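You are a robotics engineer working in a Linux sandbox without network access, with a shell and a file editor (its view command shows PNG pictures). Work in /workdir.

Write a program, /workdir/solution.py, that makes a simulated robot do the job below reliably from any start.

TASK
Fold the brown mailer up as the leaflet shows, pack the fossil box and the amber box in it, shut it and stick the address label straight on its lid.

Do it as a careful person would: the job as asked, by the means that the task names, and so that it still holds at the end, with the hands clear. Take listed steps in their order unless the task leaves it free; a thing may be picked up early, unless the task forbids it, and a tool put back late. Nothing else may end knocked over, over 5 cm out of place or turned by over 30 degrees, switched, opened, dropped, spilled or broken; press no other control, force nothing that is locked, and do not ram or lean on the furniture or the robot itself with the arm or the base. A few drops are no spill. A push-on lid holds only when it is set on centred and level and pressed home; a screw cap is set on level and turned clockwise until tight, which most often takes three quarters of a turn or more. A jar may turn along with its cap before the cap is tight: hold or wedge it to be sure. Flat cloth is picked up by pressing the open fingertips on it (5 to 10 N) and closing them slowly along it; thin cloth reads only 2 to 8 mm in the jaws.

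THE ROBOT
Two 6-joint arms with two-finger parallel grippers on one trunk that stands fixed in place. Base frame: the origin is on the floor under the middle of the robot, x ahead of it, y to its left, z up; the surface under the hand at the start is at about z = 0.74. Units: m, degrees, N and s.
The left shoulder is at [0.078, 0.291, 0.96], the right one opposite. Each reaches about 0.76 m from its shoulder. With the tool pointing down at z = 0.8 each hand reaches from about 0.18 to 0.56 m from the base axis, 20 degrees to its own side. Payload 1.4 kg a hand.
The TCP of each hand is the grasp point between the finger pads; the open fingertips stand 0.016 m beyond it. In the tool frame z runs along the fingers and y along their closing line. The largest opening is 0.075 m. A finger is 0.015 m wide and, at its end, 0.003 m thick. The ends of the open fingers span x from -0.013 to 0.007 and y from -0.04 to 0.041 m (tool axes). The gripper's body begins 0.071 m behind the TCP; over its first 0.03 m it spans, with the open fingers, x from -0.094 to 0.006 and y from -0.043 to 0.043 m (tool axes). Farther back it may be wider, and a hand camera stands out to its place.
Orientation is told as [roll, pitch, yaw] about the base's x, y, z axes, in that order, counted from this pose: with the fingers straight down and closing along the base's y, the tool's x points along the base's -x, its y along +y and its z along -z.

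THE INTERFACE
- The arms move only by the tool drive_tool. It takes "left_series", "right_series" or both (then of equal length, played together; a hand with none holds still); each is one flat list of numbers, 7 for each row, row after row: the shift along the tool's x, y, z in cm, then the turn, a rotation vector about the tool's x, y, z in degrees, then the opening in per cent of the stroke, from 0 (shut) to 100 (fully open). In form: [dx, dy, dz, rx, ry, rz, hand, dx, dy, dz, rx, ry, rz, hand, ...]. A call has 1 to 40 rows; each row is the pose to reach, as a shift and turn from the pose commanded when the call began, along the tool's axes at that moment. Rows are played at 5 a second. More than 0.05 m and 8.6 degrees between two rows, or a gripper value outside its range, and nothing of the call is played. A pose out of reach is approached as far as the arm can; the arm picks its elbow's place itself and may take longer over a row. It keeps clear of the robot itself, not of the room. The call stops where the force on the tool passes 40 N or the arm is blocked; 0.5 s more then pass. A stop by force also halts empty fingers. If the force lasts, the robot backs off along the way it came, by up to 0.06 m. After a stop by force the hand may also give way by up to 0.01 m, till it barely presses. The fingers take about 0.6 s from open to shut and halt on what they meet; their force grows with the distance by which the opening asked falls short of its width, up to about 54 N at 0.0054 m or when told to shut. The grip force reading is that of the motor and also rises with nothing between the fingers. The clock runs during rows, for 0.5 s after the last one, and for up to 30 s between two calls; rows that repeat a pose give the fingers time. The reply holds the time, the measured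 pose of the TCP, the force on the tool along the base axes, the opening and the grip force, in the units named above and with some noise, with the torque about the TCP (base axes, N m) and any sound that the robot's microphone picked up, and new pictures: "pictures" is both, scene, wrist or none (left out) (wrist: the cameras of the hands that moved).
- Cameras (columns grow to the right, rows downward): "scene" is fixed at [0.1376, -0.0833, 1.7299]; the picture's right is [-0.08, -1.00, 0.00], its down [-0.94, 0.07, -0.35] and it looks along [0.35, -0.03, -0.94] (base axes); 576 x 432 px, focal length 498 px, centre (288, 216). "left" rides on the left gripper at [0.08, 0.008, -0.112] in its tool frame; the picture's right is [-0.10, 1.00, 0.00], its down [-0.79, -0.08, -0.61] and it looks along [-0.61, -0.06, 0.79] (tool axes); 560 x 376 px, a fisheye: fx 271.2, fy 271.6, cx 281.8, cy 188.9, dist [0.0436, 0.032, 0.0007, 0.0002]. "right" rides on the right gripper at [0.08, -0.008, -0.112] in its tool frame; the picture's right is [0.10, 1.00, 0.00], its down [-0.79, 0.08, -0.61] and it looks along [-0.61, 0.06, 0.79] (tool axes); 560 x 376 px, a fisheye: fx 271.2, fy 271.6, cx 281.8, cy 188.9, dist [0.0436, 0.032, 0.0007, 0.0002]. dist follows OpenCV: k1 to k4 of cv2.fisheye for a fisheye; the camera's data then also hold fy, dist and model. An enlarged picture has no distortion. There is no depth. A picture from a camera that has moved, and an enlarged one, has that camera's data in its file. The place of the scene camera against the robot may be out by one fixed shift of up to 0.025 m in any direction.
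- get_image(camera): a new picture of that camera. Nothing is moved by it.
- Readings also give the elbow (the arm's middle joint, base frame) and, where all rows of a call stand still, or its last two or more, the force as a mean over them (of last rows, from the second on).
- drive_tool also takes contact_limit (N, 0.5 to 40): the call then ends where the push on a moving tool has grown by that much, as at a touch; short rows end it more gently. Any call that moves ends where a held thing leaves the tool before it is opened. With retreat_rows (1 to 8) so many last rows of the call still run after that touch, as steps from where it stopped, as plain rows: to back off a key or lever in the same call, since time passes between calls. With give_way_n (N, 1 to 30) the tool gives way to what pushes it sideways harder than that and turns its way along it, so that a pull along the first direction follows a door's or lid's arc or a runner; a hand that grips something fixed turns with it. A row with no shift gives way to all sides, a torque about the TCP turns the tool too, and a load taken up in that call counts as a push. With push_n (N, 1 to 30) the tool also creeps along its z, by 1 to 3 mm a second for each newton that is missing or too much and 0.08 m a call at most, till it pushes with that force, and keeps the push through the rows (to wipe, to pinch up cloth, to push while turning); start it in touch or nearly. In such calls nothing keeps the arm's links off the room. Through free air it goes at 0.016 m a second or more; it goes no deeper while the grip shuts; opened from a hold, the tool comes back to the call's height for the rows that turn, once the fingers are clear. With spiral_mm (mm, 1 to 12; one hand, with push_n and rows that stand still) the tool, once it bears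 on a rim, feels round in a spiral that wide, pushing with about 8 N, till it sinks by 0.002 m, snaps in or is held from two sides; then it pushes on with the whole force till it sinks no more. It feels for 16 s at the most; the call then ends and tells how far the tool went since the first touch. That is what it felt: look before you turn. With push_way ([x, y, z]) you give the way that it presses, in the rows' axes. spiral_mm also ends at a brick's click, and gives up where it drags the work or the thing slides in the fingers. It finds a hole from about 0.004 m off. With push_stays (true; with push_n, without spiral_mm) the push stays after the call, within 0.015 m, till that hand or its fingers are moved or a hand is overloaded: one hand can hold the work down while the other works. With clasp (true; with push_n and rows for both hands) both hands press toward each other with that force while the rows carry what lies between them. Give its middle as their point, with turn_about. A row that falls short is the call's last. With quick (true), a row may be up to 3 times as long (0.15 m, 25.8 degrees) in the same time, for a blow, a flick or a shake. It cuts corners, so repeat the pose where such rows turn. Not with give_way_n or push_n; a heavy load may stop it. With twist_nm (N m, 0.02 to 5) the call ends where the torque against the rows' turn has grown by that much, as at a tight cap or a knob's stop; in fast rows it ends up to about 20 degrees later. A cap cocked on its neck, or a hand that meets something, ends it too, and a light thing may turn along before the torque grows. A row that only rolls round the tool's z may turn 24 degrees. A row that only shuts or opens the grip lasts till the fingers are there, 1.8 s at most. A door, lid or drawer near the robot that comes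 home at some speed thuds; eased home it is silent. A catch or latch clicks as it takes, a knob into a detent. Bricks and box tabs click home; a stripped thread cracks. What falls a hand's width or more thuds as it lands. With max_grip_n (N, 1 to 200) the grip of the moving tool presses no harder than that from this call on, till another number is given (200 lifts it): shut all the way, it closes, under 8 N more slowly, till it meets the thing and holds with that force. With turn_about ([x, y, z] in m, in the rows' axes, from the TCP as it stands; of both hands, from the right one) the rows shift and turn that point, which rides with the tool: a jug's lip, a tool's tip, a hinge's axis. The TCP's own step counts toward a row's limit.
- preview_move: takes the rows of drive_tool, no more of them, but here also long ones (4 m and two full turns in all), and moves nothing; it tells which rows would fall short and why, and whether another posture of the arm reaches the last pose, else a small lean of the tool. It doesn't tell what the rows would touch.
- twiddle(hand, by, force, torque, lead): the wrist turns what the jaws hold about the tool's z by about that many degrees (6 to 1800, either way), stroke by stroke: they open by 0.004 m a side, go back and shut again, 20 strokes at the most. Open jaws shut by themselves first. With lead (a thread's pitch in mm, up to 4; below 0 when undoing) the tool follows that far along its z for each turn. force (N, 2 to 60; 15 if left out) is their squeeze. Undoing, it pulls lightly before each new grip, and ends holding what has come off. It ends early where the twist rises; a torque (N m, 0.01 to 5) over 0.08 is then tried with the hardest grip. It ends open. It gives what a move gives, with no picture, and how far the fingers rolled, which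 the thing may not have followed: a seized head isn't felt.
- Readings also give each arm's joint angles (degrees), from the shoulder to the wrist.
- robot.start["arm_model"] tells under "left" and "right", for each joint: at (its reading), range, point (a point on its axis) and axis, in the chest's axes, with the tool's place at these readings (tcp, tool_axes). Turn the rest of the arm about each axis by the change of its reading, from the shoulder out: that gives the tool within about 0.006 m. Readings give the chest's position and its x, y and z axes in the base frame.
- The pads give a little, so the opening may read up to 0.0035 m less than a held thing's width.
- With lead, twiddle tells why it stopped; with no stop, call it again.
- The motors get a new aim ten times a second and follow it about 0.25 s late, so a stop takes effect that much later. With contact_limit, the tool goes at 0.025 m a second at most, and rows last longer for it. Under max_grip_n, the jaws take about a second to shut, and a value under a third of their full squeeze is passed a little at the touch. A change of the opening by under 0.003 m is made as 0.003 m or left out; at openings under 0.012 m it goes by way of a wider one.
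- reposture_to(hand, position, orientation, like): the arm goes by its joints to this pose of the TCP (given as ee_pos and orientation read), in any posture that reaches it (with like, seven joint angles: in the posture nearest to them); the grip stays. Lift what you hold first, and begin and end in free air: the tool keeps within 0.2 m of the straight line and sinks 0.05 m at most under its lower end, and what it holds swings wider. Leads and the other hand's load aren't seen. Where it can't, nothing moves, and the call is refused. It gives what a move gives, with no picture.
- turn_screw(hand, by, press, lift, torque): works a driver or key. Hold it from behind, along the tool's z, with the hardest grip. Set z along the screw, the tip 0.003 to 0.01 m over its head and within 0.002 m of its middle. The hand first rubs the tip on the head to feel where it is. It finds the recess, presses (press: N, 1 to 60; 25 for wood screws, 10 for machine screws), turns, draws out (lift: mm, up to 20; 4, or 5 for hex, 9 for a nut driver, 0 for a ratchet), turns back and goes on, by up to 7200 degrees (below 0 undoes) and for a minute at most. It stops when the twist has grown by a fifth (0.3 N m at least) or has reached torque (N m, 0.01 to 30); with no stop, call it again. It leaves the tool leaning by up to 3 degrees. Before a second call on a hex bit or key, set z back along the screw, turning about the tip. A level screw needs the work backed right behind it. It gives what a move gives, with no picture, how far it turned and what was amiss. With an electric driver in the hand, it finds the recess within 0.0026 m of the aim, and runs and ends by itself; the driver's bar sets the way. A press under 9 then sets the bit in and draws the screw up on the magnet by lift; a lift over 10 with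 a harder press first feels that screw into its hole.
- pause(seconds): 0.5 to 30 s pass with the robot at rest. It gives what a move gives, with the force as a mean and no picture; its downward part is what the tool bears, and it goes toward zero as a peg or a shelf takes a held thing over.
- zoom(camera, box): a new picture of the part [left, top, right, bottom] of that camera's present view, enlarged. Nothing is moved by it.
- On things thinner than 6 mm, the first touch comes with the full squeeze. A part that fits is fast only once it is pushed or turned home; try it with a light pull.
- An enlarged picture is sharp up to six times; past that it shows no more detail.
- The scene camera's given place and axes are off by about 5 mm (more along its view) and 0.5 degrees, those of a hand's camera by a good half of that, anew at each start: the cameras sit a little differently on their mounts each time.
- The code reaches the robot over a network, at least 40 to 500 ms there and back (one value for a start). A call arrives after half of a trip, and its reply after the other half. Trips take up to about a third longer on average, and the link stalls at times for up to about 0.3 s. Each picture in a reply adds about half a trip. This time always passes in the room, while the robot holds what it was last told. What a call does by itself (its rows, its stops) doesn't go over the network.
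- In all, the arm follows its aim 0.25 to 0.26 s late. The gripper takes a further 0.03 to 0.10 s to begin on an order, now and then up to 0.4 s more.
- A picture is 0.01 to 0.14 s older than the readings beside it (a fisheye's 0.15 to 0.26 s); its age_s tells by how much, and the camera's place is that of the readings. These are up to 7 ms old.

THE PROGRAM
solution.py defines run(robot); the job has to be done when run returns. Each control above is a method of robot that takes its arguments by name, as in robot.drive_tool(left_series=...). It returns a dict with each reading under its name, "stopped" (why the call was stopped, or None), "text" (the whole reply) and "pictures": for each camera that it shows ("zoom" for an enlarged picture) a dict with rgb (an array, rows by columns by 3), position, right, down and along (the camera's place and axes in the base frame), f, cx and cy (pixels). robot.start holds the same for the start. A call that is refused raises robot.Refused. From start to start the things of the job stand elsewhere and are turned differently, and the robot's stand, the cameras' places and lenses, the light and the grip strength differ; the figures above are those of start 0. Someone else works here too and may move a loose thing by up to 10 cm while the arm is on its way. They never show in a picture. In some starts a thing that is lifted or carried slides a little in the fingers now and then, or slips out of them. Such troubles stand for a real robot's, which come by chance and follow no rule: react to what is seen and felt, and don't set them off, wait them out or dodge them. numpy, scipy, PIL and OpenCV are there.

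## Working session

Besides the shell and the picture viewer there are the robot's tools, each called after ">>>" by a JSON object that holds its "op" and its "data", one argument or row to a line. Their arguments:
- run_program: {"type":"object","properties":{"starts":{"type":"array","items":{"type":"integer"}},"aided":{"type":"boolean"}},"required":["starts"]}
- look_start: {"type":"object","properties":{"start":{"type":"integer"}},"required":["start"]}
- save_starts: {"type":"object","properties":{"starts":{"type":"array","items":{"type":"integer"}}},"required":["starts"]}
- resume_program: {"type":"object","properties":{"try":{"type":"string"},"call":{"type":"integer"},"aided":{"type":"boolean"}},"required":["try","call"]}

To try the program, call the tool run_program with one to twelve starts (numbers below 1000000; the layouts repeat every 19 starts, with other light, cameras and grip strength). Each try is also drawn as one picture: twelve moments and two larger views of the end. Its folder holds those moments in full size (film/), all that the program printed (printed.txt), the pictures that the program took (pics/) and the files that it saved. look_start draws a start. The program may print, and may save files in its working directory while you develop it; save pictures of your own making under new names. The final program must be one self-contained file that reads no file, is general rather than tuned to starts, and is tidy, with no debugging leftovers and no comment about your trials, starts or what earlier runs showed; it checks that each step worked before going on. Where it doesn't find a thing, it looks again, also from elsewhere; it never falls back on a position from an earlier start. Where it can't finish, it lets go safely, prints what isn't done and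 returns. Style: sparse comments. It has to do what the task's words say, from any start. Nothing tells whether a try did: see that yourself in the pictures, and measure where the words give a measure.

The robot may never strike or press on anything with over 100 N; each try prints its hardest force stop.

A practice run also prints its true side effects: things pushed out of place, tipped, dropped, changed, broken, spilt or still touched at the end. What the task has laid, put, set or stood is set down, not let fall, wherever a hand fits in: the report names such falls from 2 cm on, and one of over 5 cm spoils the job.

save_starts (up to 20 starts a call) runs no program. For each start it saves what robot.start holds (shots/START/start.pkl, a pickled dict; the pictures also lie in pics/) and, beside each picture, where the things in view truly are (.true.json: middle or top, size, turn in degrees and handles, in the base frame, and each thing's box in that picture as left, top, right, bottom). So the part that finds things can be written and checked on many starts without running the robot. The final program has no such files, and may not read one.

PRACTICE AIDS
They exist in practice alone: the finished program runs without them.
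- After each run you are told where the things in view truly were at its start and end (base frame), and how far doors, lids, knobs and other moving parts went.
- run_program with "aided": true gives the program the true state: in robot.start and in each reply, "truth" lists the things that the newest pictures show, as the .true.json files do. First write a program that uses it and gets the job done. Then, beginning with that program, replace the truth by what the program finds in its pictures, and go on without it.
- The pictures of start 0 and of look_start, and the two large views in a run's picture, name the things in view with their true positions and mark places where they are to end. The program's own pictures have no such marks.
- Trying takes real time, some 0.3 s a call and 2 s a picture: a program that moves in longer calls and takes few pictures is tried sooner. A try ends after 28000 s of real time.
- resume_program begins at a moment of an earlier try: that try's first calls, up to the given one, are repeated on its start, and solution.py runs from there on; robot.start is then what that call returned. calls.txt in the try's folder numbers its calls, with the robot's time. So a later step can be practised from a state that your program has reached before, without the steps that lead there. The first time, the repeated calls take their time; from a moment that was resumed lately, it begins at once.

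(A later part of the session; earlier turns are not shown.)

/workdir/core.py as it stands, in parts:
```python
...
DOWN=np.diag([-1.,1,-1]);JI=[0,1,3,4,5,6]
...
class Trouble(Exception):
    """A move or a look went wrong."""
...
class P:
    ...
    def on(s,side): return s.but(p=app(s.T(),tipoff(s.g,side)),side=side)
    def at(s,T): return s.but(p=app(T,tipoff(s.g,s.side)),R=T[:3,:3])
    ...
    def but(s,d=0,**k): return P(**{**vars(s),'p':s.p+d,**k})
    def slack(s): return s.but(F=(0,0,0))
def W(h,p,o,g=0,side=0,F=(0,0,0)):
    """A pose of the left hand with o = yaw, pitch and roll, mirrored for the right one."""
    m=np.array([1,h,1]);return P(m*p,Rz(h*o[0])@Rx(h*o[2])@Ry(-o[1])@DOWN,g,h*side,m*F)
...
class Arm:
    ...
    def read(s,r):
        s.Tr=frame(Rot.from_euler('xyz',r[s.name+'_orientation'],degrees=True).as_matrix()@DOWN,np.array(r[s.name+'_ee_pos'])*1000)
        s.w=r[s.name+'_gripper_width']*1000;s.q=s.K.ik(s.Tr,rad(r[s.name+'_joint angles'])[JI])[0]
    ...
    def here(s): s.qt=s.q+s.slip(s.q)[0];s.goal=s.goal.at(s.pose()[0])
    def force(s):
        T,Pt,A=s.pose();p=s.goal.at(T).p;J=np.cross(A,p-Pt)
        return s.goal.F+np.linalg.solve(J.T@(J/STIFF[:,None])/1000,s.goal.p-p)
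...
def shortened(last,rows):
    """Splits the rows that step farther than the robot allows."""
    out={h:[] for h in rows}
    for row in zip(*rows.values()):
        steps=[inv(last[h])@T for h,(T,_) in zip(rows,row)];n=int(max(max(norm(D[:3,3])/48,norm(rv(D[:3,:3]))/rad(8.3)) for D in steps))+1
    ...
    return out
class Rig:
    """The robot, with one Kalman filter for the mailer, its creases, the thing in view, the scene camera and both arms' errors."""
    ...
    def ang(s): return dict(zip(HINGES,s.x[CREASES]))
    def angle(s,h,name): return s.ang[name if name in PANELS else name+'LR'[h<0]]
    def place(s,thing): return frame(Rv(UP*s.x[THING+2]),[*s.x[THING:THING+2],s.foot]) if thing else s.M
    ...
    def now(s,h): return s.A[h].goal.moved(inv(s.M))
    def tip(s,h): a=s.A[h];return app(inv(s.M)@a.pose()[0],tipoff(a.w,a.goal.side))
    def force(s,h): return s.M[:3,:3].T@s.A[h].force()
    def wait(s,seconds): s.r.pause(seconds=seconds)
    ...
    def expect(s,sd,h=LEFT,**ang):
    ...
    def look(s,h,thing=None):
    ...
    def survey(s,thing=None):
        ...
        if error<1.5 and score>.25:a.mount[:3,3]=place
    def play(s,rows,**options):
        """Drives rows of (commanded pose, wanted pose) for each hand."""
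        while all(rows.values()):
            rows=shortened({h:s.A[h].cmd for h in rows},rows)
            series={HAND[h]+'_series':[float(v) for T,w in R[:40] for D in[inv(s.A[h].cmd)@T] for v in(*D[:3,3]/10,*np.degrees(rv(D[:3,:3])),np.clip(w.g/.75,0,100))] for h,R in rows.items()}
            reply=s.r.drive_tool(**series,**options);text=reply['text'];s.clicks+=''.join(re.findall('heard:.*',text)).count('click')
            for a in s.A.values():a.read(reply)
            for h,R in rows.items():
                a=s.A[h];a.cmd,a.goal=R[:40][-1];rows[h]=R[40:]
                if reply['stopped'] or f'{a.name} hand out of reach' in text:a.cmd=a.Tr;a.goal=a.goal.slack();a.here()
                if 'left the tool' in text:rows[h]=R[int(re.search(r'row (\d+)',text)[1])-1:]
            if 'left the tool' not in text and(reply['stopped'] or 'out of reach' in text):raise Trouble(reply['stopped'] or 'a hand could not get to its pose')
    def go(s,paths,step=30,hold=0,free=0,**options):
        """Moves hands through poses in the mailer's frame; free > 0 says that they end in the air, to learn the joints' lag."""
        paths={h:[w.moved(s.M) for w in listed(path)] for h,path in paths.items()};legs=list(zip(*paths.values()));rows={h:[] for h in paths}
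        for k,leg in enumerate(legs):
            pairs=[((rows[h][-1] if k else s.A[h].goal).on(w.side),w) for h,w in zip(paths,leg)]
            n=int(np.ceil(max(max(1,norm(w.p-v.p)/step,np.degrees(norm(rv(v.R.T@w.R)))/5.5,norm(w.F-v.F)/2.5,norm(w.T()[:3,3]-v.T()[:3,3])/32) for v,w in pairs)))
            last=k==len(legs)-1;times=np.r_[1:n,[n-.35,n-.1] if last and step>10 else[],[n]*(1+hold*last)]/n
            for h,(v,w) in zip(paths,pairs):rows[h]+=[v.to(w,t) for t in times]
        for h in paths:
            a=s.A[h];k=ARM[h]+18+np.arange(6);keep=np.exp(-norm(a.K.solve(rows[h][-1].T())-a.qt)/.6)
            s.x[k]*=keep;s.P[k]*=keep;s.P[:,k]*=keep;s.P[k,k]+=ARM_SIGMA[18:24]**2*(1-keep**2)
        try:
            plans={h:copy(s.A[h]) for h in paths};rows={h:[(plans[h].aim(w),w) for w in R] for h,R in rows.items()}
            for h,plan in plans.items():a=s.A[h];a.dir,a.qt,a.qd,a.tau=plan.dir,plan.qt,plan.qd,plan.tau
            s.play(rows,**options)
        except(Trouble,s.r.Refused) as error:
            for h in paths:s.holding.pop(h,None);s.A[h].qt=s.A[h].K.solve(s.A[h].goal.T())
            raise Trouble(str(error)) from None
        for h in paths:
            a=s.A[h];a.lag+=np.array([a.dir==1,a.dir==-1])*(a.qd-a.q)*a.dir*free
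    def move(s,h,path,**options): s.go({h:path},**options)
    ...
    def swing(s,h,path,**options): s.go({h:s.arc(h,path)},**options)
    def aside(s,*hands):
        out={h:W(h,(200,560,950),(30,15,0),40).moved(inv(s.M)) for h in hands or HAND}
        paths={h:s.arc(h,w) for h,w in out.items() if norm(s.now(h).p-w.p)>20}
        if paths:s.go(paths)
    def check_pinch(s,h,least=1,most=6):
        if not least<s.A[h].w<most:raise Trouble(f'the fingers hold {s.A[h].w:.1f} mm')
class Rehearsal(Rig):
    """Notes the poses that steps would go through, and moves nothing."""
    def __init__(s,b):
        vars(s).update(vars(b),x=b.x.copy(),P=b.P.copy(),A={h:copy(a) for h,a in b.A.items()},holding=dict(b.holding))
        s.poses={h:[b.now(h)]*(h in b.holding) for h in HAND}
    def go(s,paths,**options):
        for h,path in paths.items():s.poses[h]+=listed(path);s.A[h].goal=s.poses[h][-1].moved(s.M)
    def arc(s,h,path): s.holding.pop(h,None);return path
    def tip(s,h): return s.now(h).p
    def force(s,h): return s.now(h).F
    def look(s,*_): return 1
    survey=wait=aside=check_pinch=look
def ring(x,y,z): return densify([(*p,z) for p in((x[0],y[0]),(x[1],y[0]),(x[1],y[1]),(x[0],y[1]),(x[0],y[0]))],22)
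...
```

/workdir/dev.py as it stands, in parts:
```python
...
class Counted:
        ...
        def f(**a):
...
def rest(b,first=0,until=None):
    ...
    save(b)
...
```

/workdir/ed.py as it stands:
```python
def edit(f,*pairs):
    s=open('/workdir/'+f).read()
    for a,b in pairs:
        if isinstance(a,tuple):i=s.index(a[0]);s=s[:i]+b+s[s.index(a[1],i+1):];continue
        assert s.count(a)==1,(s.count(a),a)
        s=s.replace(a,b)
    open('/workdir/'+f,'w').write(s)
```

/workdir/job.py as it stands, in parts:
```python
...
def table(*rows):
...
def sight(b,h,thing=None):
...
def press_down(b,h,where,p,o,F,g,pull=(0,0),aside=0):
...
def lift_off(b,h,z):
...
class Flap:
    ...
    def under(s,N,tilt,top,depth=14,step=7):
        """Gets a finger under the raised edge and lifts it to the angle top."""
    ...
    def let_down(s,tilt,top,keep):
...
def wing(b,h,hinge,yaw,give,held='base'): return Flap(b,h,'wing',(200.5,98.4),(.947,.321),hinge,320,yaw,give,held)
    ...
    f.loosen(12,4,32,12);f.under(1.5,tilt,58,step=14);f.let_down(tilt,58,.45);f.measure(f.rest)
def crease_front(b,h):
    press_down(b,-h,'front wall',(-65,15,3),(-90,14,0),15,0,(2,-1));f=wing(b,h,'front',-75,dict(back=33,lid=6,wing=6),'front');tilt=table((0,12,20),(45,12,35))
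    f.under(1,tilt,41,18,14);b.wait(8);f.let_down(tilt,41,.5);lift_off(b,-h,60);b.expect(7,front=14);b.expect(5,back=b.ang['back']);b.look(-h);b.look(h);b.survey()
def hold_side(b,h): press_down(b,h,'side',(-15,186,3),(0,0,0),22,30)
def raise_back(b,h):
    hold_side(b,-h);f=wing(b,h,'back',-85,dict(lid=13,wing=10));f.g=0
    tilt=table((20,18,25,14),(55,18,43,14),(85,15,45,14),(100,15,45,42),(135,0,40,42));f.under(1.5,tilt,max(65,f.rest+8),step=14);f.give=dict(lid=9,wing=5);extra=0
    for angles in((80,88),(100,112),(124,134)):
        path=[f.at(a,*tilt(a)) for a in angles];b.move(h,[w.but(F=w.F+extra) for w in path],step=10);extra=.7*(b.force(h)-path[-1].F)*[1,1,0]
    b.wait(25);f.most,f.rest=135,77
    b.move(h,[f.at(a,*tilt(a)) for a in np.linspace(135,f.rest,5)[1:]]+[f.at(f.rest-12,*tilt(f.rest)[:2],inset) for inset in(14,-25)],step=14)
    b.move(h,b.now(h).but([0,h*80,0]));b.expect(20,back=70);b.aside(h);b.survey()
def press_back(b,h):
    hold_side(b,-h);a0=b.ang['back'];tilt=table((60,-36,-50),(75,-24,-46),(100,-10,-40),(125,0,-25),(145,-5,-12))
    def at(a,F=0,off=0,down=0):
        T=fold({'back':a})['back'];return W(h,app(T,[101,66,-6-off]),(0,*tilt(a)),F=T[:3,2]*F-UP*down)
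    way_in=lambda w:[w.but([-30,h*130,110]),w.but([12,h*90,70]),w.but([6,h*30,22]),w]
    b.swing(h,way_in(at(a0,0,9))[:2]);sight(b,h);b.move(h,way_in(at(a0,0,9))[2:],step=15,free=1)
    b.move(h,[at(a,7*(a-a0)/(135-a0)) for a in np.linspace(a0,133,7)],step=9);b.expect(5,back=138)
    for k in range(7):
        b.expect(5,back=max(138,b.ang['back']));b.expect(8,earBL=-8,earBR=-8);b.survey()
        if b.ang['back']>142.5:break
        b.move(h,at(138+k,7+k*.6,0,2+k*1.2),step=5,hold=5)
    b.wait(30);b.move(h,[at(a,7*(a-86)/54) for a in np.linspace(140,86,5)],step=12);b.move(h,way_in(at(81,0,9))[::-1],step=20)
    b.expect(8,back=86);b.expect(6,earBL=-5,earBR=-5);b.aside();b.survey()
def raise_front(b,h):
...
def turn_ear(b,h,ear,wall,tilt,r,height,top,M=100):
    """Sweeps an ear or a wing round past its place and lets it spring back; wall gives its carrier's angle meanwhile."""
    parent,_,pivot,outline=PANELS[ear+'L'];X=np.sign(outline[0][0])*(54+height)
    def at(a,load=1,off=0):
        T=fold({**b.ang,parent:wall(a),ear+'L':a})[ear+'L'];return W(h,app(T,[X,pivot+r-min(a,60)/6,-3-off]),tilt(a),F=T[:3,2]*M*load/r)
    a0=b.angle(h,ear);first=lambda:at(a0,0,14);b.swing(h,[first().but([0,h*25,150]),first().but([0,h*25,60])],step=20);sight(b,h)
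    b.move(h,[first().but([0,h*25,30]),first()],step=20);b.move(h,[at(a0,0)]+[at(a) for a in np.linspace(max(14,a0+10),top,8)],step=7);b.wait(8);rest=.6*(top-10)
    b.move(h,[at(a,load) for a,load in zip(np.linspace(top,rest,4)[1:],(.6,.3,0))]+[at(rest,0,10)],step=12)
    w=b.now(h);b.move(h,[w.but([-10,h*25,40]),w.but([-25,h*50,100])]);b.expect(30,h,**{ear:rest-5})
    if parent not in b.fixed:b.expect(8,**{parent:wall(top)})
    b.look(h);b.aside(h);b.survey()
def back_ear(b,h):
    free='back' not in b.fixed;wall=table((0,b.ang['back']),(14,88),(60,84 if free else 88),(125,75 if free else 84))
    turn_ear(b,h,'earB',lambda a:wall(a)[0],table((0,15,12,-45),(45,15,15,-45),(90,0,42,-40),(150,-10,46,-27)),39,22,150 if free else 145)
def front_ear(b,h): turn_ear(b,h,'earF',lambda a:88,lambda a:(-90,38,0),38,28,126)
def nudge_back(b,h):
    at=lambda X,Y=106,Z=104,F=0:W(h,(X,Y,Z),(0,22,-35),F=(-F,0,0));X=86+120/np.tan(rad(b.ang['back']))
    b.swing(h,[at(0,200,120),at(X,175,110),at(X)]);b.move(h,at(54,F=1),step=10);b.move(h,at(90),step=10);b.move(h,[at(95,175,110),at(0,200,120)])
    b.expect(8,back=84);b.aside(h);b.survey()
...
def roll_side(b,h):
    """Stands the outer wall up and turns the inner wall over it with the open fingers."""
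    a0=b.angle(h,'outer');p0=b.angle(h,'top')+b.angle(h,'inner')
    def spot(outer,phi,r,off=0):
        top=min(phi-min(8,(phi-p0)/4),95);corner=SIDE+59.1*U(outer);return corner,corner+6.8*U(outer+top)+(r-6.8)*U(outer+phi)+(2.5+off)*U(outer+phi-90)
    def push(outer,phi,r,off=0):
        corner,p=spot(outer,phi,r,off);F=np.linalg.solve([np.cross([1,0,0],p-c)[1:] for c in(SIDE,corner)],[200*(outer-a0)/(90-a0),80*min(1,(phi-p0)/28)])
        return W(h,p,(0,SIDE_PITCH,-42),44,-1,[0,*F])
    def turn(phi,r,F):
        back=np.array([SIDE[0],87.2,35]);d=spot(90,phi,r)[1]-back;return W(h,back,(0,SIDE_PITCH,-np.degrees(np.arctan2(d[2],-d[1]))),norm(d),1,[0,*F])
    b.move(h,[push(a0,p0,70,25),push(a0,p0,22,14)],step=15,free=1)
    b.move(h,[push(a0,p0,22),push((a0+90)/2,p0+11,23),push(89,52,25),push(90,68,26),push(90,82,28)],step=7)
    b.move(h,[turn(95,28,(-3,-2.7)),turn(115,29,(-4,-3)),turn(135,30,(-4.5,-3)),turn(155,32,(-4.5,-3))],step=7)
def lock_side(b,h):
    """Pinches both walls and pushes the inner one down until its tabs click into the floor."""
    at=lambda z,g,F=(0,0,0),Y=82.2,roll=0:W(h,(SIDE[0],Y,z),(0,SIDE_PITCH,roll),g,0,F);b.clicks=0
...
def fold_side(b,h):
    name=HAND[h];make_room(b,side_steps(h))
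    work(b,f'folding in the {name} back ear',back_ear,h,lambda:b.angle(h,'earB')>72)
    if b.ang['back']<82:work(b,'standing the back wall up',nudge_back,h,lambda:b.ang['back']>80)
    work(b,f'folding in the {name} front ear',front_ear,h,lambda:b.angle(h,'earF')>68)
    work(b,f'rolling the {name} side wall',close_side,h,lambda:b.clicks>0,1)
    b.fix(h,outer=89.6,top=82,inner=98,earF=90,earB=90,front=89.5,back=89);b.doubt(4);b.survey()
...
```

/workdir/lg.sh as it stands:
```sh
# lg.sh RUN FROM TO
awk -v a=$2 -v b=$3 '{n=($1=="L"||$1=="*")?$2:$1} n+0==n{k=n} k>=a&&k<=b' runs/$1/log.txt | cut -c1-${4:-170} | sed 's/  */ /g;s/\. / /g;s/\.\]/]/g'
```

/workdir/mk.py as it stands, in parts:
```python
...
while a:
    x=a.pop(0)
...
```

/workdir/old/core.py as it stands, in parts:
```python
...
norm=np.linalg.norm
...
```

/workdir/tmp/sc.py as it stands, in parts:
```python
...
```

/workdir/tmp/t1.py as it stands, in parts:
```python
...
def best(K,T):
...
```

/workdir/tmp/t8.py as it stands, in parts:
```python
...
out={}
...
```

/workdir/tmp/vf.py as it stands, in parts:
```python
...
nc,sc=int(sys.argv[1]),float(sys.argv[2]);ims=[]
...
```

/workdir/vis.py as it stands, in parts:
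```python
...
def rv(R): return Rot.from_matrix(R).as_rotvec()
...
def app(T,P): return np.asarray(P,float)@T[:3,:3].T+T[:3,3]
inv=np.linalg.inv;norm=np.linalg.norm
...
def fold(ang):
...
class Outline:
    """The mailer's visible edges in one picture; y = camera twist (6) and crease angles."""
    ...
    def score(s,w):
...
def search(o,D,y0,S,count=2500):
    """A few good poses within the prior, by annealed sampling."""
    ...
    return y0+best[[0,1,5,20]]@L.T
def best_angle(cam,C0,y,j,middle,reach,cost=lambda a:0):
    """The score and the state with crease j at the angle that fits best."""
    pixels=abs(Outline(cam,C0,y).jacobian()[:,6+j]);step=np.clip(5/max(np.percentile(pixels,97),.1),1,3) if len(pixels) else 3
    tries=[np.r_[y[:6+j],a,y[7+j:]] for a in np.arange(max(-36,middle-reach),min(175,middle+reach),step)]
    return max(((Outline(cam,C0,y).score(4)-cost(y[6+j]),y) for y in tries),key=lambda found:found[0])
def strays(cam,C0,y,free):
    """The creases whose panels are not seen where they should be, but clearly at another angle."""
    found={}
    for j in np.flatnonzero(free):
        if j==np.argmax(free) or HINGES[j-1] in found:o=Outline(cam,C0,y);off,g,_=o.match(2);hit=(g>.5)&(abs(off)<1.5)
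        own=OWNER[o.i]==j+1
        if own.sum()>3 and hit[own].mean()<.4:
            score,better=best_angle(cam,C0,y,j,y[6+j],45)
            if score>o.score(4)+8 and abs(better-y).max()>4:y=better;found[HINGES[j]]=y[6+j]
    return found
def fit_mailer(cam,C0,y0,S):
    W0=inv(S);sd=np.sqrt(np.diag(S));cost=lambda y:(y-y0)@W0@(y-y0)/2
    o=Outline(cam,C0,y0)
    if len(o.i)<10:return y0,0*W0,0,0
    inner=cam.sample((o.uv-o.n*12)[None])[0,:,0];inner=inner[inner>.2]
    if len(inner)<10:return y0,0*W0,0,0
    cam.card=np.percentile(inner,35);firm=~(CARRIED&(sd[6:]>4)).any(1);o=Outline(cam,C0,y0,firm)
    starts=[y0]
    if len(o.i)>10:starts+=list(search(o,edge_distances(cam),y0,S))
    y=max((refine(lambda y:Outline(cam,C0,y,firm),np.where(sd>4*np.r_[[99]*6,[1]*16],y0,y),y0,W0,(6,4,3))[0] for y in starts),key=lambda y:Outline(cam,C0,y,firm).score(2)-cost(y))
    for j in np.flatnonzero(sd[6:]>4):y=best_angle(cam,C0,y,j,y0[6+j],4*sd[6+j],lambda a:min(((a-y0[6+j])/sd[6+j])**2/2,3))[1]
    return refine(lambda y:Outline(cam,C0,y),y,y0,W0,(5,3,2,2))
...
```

```bash
cd /workdir && python3 - <<'E'
from ed import edit
edit('vis.py',(("def strays(cam","def fit_mailer"),""),
("""    \"\"\"The score and the state with crease j at the angle that fits best.\"\"\"""","""    \"\"\"The state with crease j at the angle that fits best.\"\"\""""),
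("def best_angle(cam,C0,y,j,middle,reach,cost=lambda a:0):","def best_angle(cam,C0,y,j,middle,sd):"),
("np.arange(max(-36,middle-reach),min(175,middle+reach),step)]","np.arange(max(-36,middle-4*sd),min(175,middle+4*sd),step)]"),
("    return max(((Outline(cam,C0,y).score(4)-cost(y[6+j]),y) for y in tries),key=lambda found:found[0])","    return max(tries,key=lambda y:Outline(cam,C0,y).score(4)-min(((y[6+j]-middle)/sd)**2/2,4),default=y)"),
("y=best_angle(cam,C0,y,j,y0[6+j],4*sd[6+j],lambda a:min(((a-y0[6+j])/sd[6+j])**2/2,3))[1]","y=best_angle(cam,C0,y,j,y0[6+j],sd[6+j])"))
edit('core.py',(("    def play(s,rows,**options):","    def go(s,paths,step=30"),'''    def anchor(s,h):
        """Makes the commanded pose a known one again."""
        a=s.A[h];a.cmd=a.Tr;orientation=Rot.from_matrix(a.Tr[:3,:3]@DOWN).as_euler('xyz',degrees=True)
        with suppress(s.r.Refused):a.read(s.r.reposture_to(hand=a.name,position=(a.Tr[:3,3]/1000).tolist(),orientation=orientation.tolist(),like=np.degrees(np.insert(a.q,2,0)).tolist()))
    def play(s,rows,**options):
        """Drives rows of (commanded pose, wanted pose) for each hand; a call ends early where the press has grown much."""
        strain=lambda T,w:T[:3,3]-w.T()[:3,3]
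        while all(rows.values()):
            rows=shortened({h:s.A[h].cmd for h in rows},rows);n=40
            for h,R in rows.items():n=min([n]+[k for k,row in enumerate(R) if k and norm(strain(*row)-strain(s.A[h].cmd,s.A[h].goal))>60])
            series={HAND[h]+'_series':[float(v) for T,w in R[:n] for D in[inv(s.A[h].cmd)@T] for v in(*D[:3,3]/10,*np.degrees(rv(D[:3,:3])),np.clip(w.g/.75,0,100))] for h,R in rows.items()}
            reply=s.r.drive_tool(**series,**options);text=reply['text'];s.clicks+=''.join(re.findall('heard:.*',text)).count('click');slipped='left the tool' in text
            if slipped:n=int(re.search(r'row (\\d+)',text)[1])
            for a in s.A.values():a.read(reply)
            for h,R in rows.items():s.A[h].cmd,s.A[h].goal=R[:n][-1];rows[h]=R[n-slipped:]
            if reply['stopped'] or 'out of reach' in text:
                for h,a in s.A.items():
                    s.anchor(h);w=s.now(h);a.goal=a.goal.slack()
                    if h in s.holding and h not in rows:s.move(h,w)
                    else:a.here()
                if not slipped:raise Trouble(reply['stopped'] or 'a hand could not get to its pose')
'''),
("            for h,plan in plans.items():a=s.A[h];a.dir,a.qt,a.qd,a.tau=plan.dir,plan.qt,plan.qd,plan.tau\n            s.play(rows,**options)",
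 "            s.play(rows,**options)\n            for h,plan in plans.items():a=s.A[h];a.dir,a.qt,a.qd,a.tau=plan.dir,plan.qt,plan.qd,plan.tau"),
("        if paths:s.go(paths)\n","""        if paths:s.go(paths)
        for h in paths:
            if norm(s.tip(h)-out[h].p)>16:s.anchor(h)
    def insist(s,h,most=2.5):
        \"\"\"Adds the level force that the fingertip lacks to get to its place.\"\"\"
        w=s.now(h);more=(s.force(h)-w.F)*[1,1,0];s.move(h,w.but(F=w.F+more*most/max(norm(more),most)),hold=2)
"""),
("survey=wait=aside=check_pinch=look","survey=wait=aside=check_pinch=insist=look"))
edit('job.py',(("def crease_front(b,h):","def hold_side"),'''def crease_front(b,h):
    """Holds the front wall down and lifts all the rest by a wing."""
    press_down(b,-h,'front wall',(-65,15,3),(-90,14,0),15,0,(2,-1));f=wing(b,h,'front',-80,dict(back=25,lid=7,wing=5),'front');tilt=table((0,12,20),(14,22,30),(42,12,30))
    def held(front,back,g=0):
        T=fold({'front':front,'back':back,'lid':6});p=app(inv(T['front'])@T['wingL'],f.p-18*f.n);x,_,z=p+[54,0,0]
        return W(h,p,(-90,30,front+back-84),g,0,np.array([-z,0,x])*320/(x*x+z*z))
    f.under(1,tilt,f.most,18,14);start=f.most,f.before['back']+25;b.move(h,held(*start,6),step=8);b.move(h,held(*start),hold=3);b.check_pinch(h)
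    b.move(h,[held(30,41),held(43,36)],step=10);b.wait(8);b.move(h,held(38,36).on(h).but(g=30),step=10);f.let_down(tilt,43,.5);lift_off(b,-h,60)
    b.expect(5,front=15,back=b.ang['back']);b.expect(8,h,wing=5);b.look(-h);b.look(h);b.survey()
'''),
("    hold_side(b,-h);a0=b.ang['back'];tilt=table((60,-36","    hold_side(b,-h);tilt=table((60,-36"),
("    b.swing(h,way_in(at(a0,0,9))[:2]);sight(b,h);b.move(h,way_in(at(a0,0,9))[2:],step=15,free=1)","    b.swing(h,way_in(at(b.ang['back'],0,9))[:2]);sight(b,h);a0=b.ang['back'];b.move(h,way_in(at(a0,0,9))[2:],step=15,free=1)"),
("b.expect(20,back=70);b.aside(h);b.survey()","b.expect(20,back=75);b.expect(8,h,wing=b.angle(h,'wing'));b.aside(h);b.survey()"),
("b.expect(8,back=86);b.expect(6,earBL=-5,earBR=-5);b.aside();b.survey()","b.expect(8,back=86);b.expect(7,earBL=-9,earBR=-9);b.aside();b.survey()"),
(("    a0=b.angle(h,ear);first=lambda","def back_ear"),'''    first=lambda:at(b.angle(h,ear),0,14);b.swing(h,[first().but([0,h*25,150]),first().but([0,h*25,60])],step=20);sight(b,h);a0=b.angle(h,ear)
    b.move(h,[first().but([0,h*25,30]),first()],step=20);b.move(h,[at(a0,0)]+[at(a) for a in np.linspace(max(14,a0+10),top,8)],step=7);b.insist(h);b.wait(8);rest=.6*(top-10)
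    b.move(h,[at(a,load) for a,load in zip(np.linspace(top,rest,4)[1:],(.6,.3,0))]+[at(rest,0,10)],step=12)
    w=b.now(h);b.move(h,[w.but([-10,h*25,40]),w.but([-25,h*50,100])]);b.expect(30,h,**{ear:rest})
    if parent not in b.fixed:b.expect(8,**{parent:wall(top)})
    b.look(h);b.expect(5,h,**{ear:b.angle(h,ear)});b.aside(h);b.survey()
'''),
("wall=table((0,b.ang['back']),(14,88),(60,84 if free else 88),(125,75 if free else 84))\n    turn_ear(b,h,'earB',lambda a:wall(a)[0],","wall=lambda a:np.interp(a,(0,14,60,125),(b.ang['back'],88,84,75) if free else(89,89,88,84))\n    turn_ear(b,h,'earB',wall,"),
("b.move(h,at(54,F=1),step=10)","b.move(h,at(57,F=1),step=10)"),
("turn(155,32,(-4.5,-3))],step=7)\n","turn(155,32,(-4.5,-3))],step=7)\n    if norm(b.tip(h)-b.now(h).p)>16:raise Trouble('the inner wall does not turn in')\n"),
("lambda:b.angle(h,'earB')>72)","lambda:b.angle(h,'earB')>(72 if 'back' in b.fixed else 78))"))
E
cat > sum.sh <<'E'
# sum.sh N [regex]: short summary of the last N runs
for d in $(ls -d runs/* | tail -${1:-1}); do echo "== $d"; grep -E "^\*|TEXT|REFUSED|FAILED${2:+|$2}" $d/log.txt | grep -Ev "click, click|STAGE|(moving|finding) the mailer ok|holding the front wall ok${V:+|$V}" | sed -E 's/the commanded pose is now the measured one//;s/\(the readings are from after the stop\)//;s/  +/ /g;s/\. / /g;s/\.\]/]/g' | cut -c1-${W:-170}; done
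E
cat tmp/t8.py
```

```text
exec(open('/workdir/tmp/off.py').read());Rig.go=_go;best_place=_best;exec(open('/workdir/dry.py').read());check_pinch=lambda *a:0
def find(b,thing):b.aside();x=b.T[thing];b.expect_thing(*np.array(x['centre'][:2])*1000,rad((x['yaw']+90+90)%180-90),FOOT[thing]);return 1
def attempt(b,what,step,done=0,tries=0):
    try:step()
    except Trouble as t:print(b.k,what,t,[f.name for f in traceback.extract_tb(t.__traceback__)][1:-1])
find_mailer=lambda b:0
_m=Flap.measure
def measure(s,rest):_m(s,rest*1.3)
Flap.measure=measure
Swept.limit=-99
bp=best_place
def best_place(b,s,l=()):
    w,p=bp(b,s,l)
    if sys._getframe(1).f_code.co_name=='settle':print('|',getattr(s[0],'func',s[0]).__name__[:7],*getattr(s[0],'keywords',{}).values(),'%d %d %d:%d'%(*(p*[1,1,57.3]),comfort(b,s,p[None])[0]),end=' ')
    return w,p
Swept.play=Dry.play
for k in map(int,sys.argv[1:]):
    b=Swept(fake(k));b.k=k;b.aside();print('\n',k,end=' ')
    for st in STAGES[1:]:
        try:st(b)
        except Trouble as t:print(k,st.__name__,t)
out={}
for (tag,part,n),v in Swept.worst.items():out.setdefault(tag,[]).append((v[0],part,n.rstrip('LR'),*v[1:]))
for tag,v in out.items():
    v.sort();seen=set();print(tag,*[f'{d}:{p}-{n}' for d,p,n,*_ in v if (p,n) not in seen and not seen.add((p,n))][:7],'|',*v[0][3:])
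```

```bash
cd /workdir
python3 tmp/t8.py 3 6 2>&1 | tail -8 | cut -c1-300; python3 mk.py 'rest(b)'
```

```text
Traceback (most recent call last):
  File "/workdir/tmp/t8.py", line 18, in <module>
    b=Swept(fake(k));b.k=k;b.aside();print('\n',k,end=' ')
                           ~~~~~~~^^
  File "<string>", line 496, in aside
  File "<string>", line 479, in go
  File "<string>", line 34, in play
AttributeError: 'Arm' object has no attribute 'qd'. Did you mean: 'q'?
```

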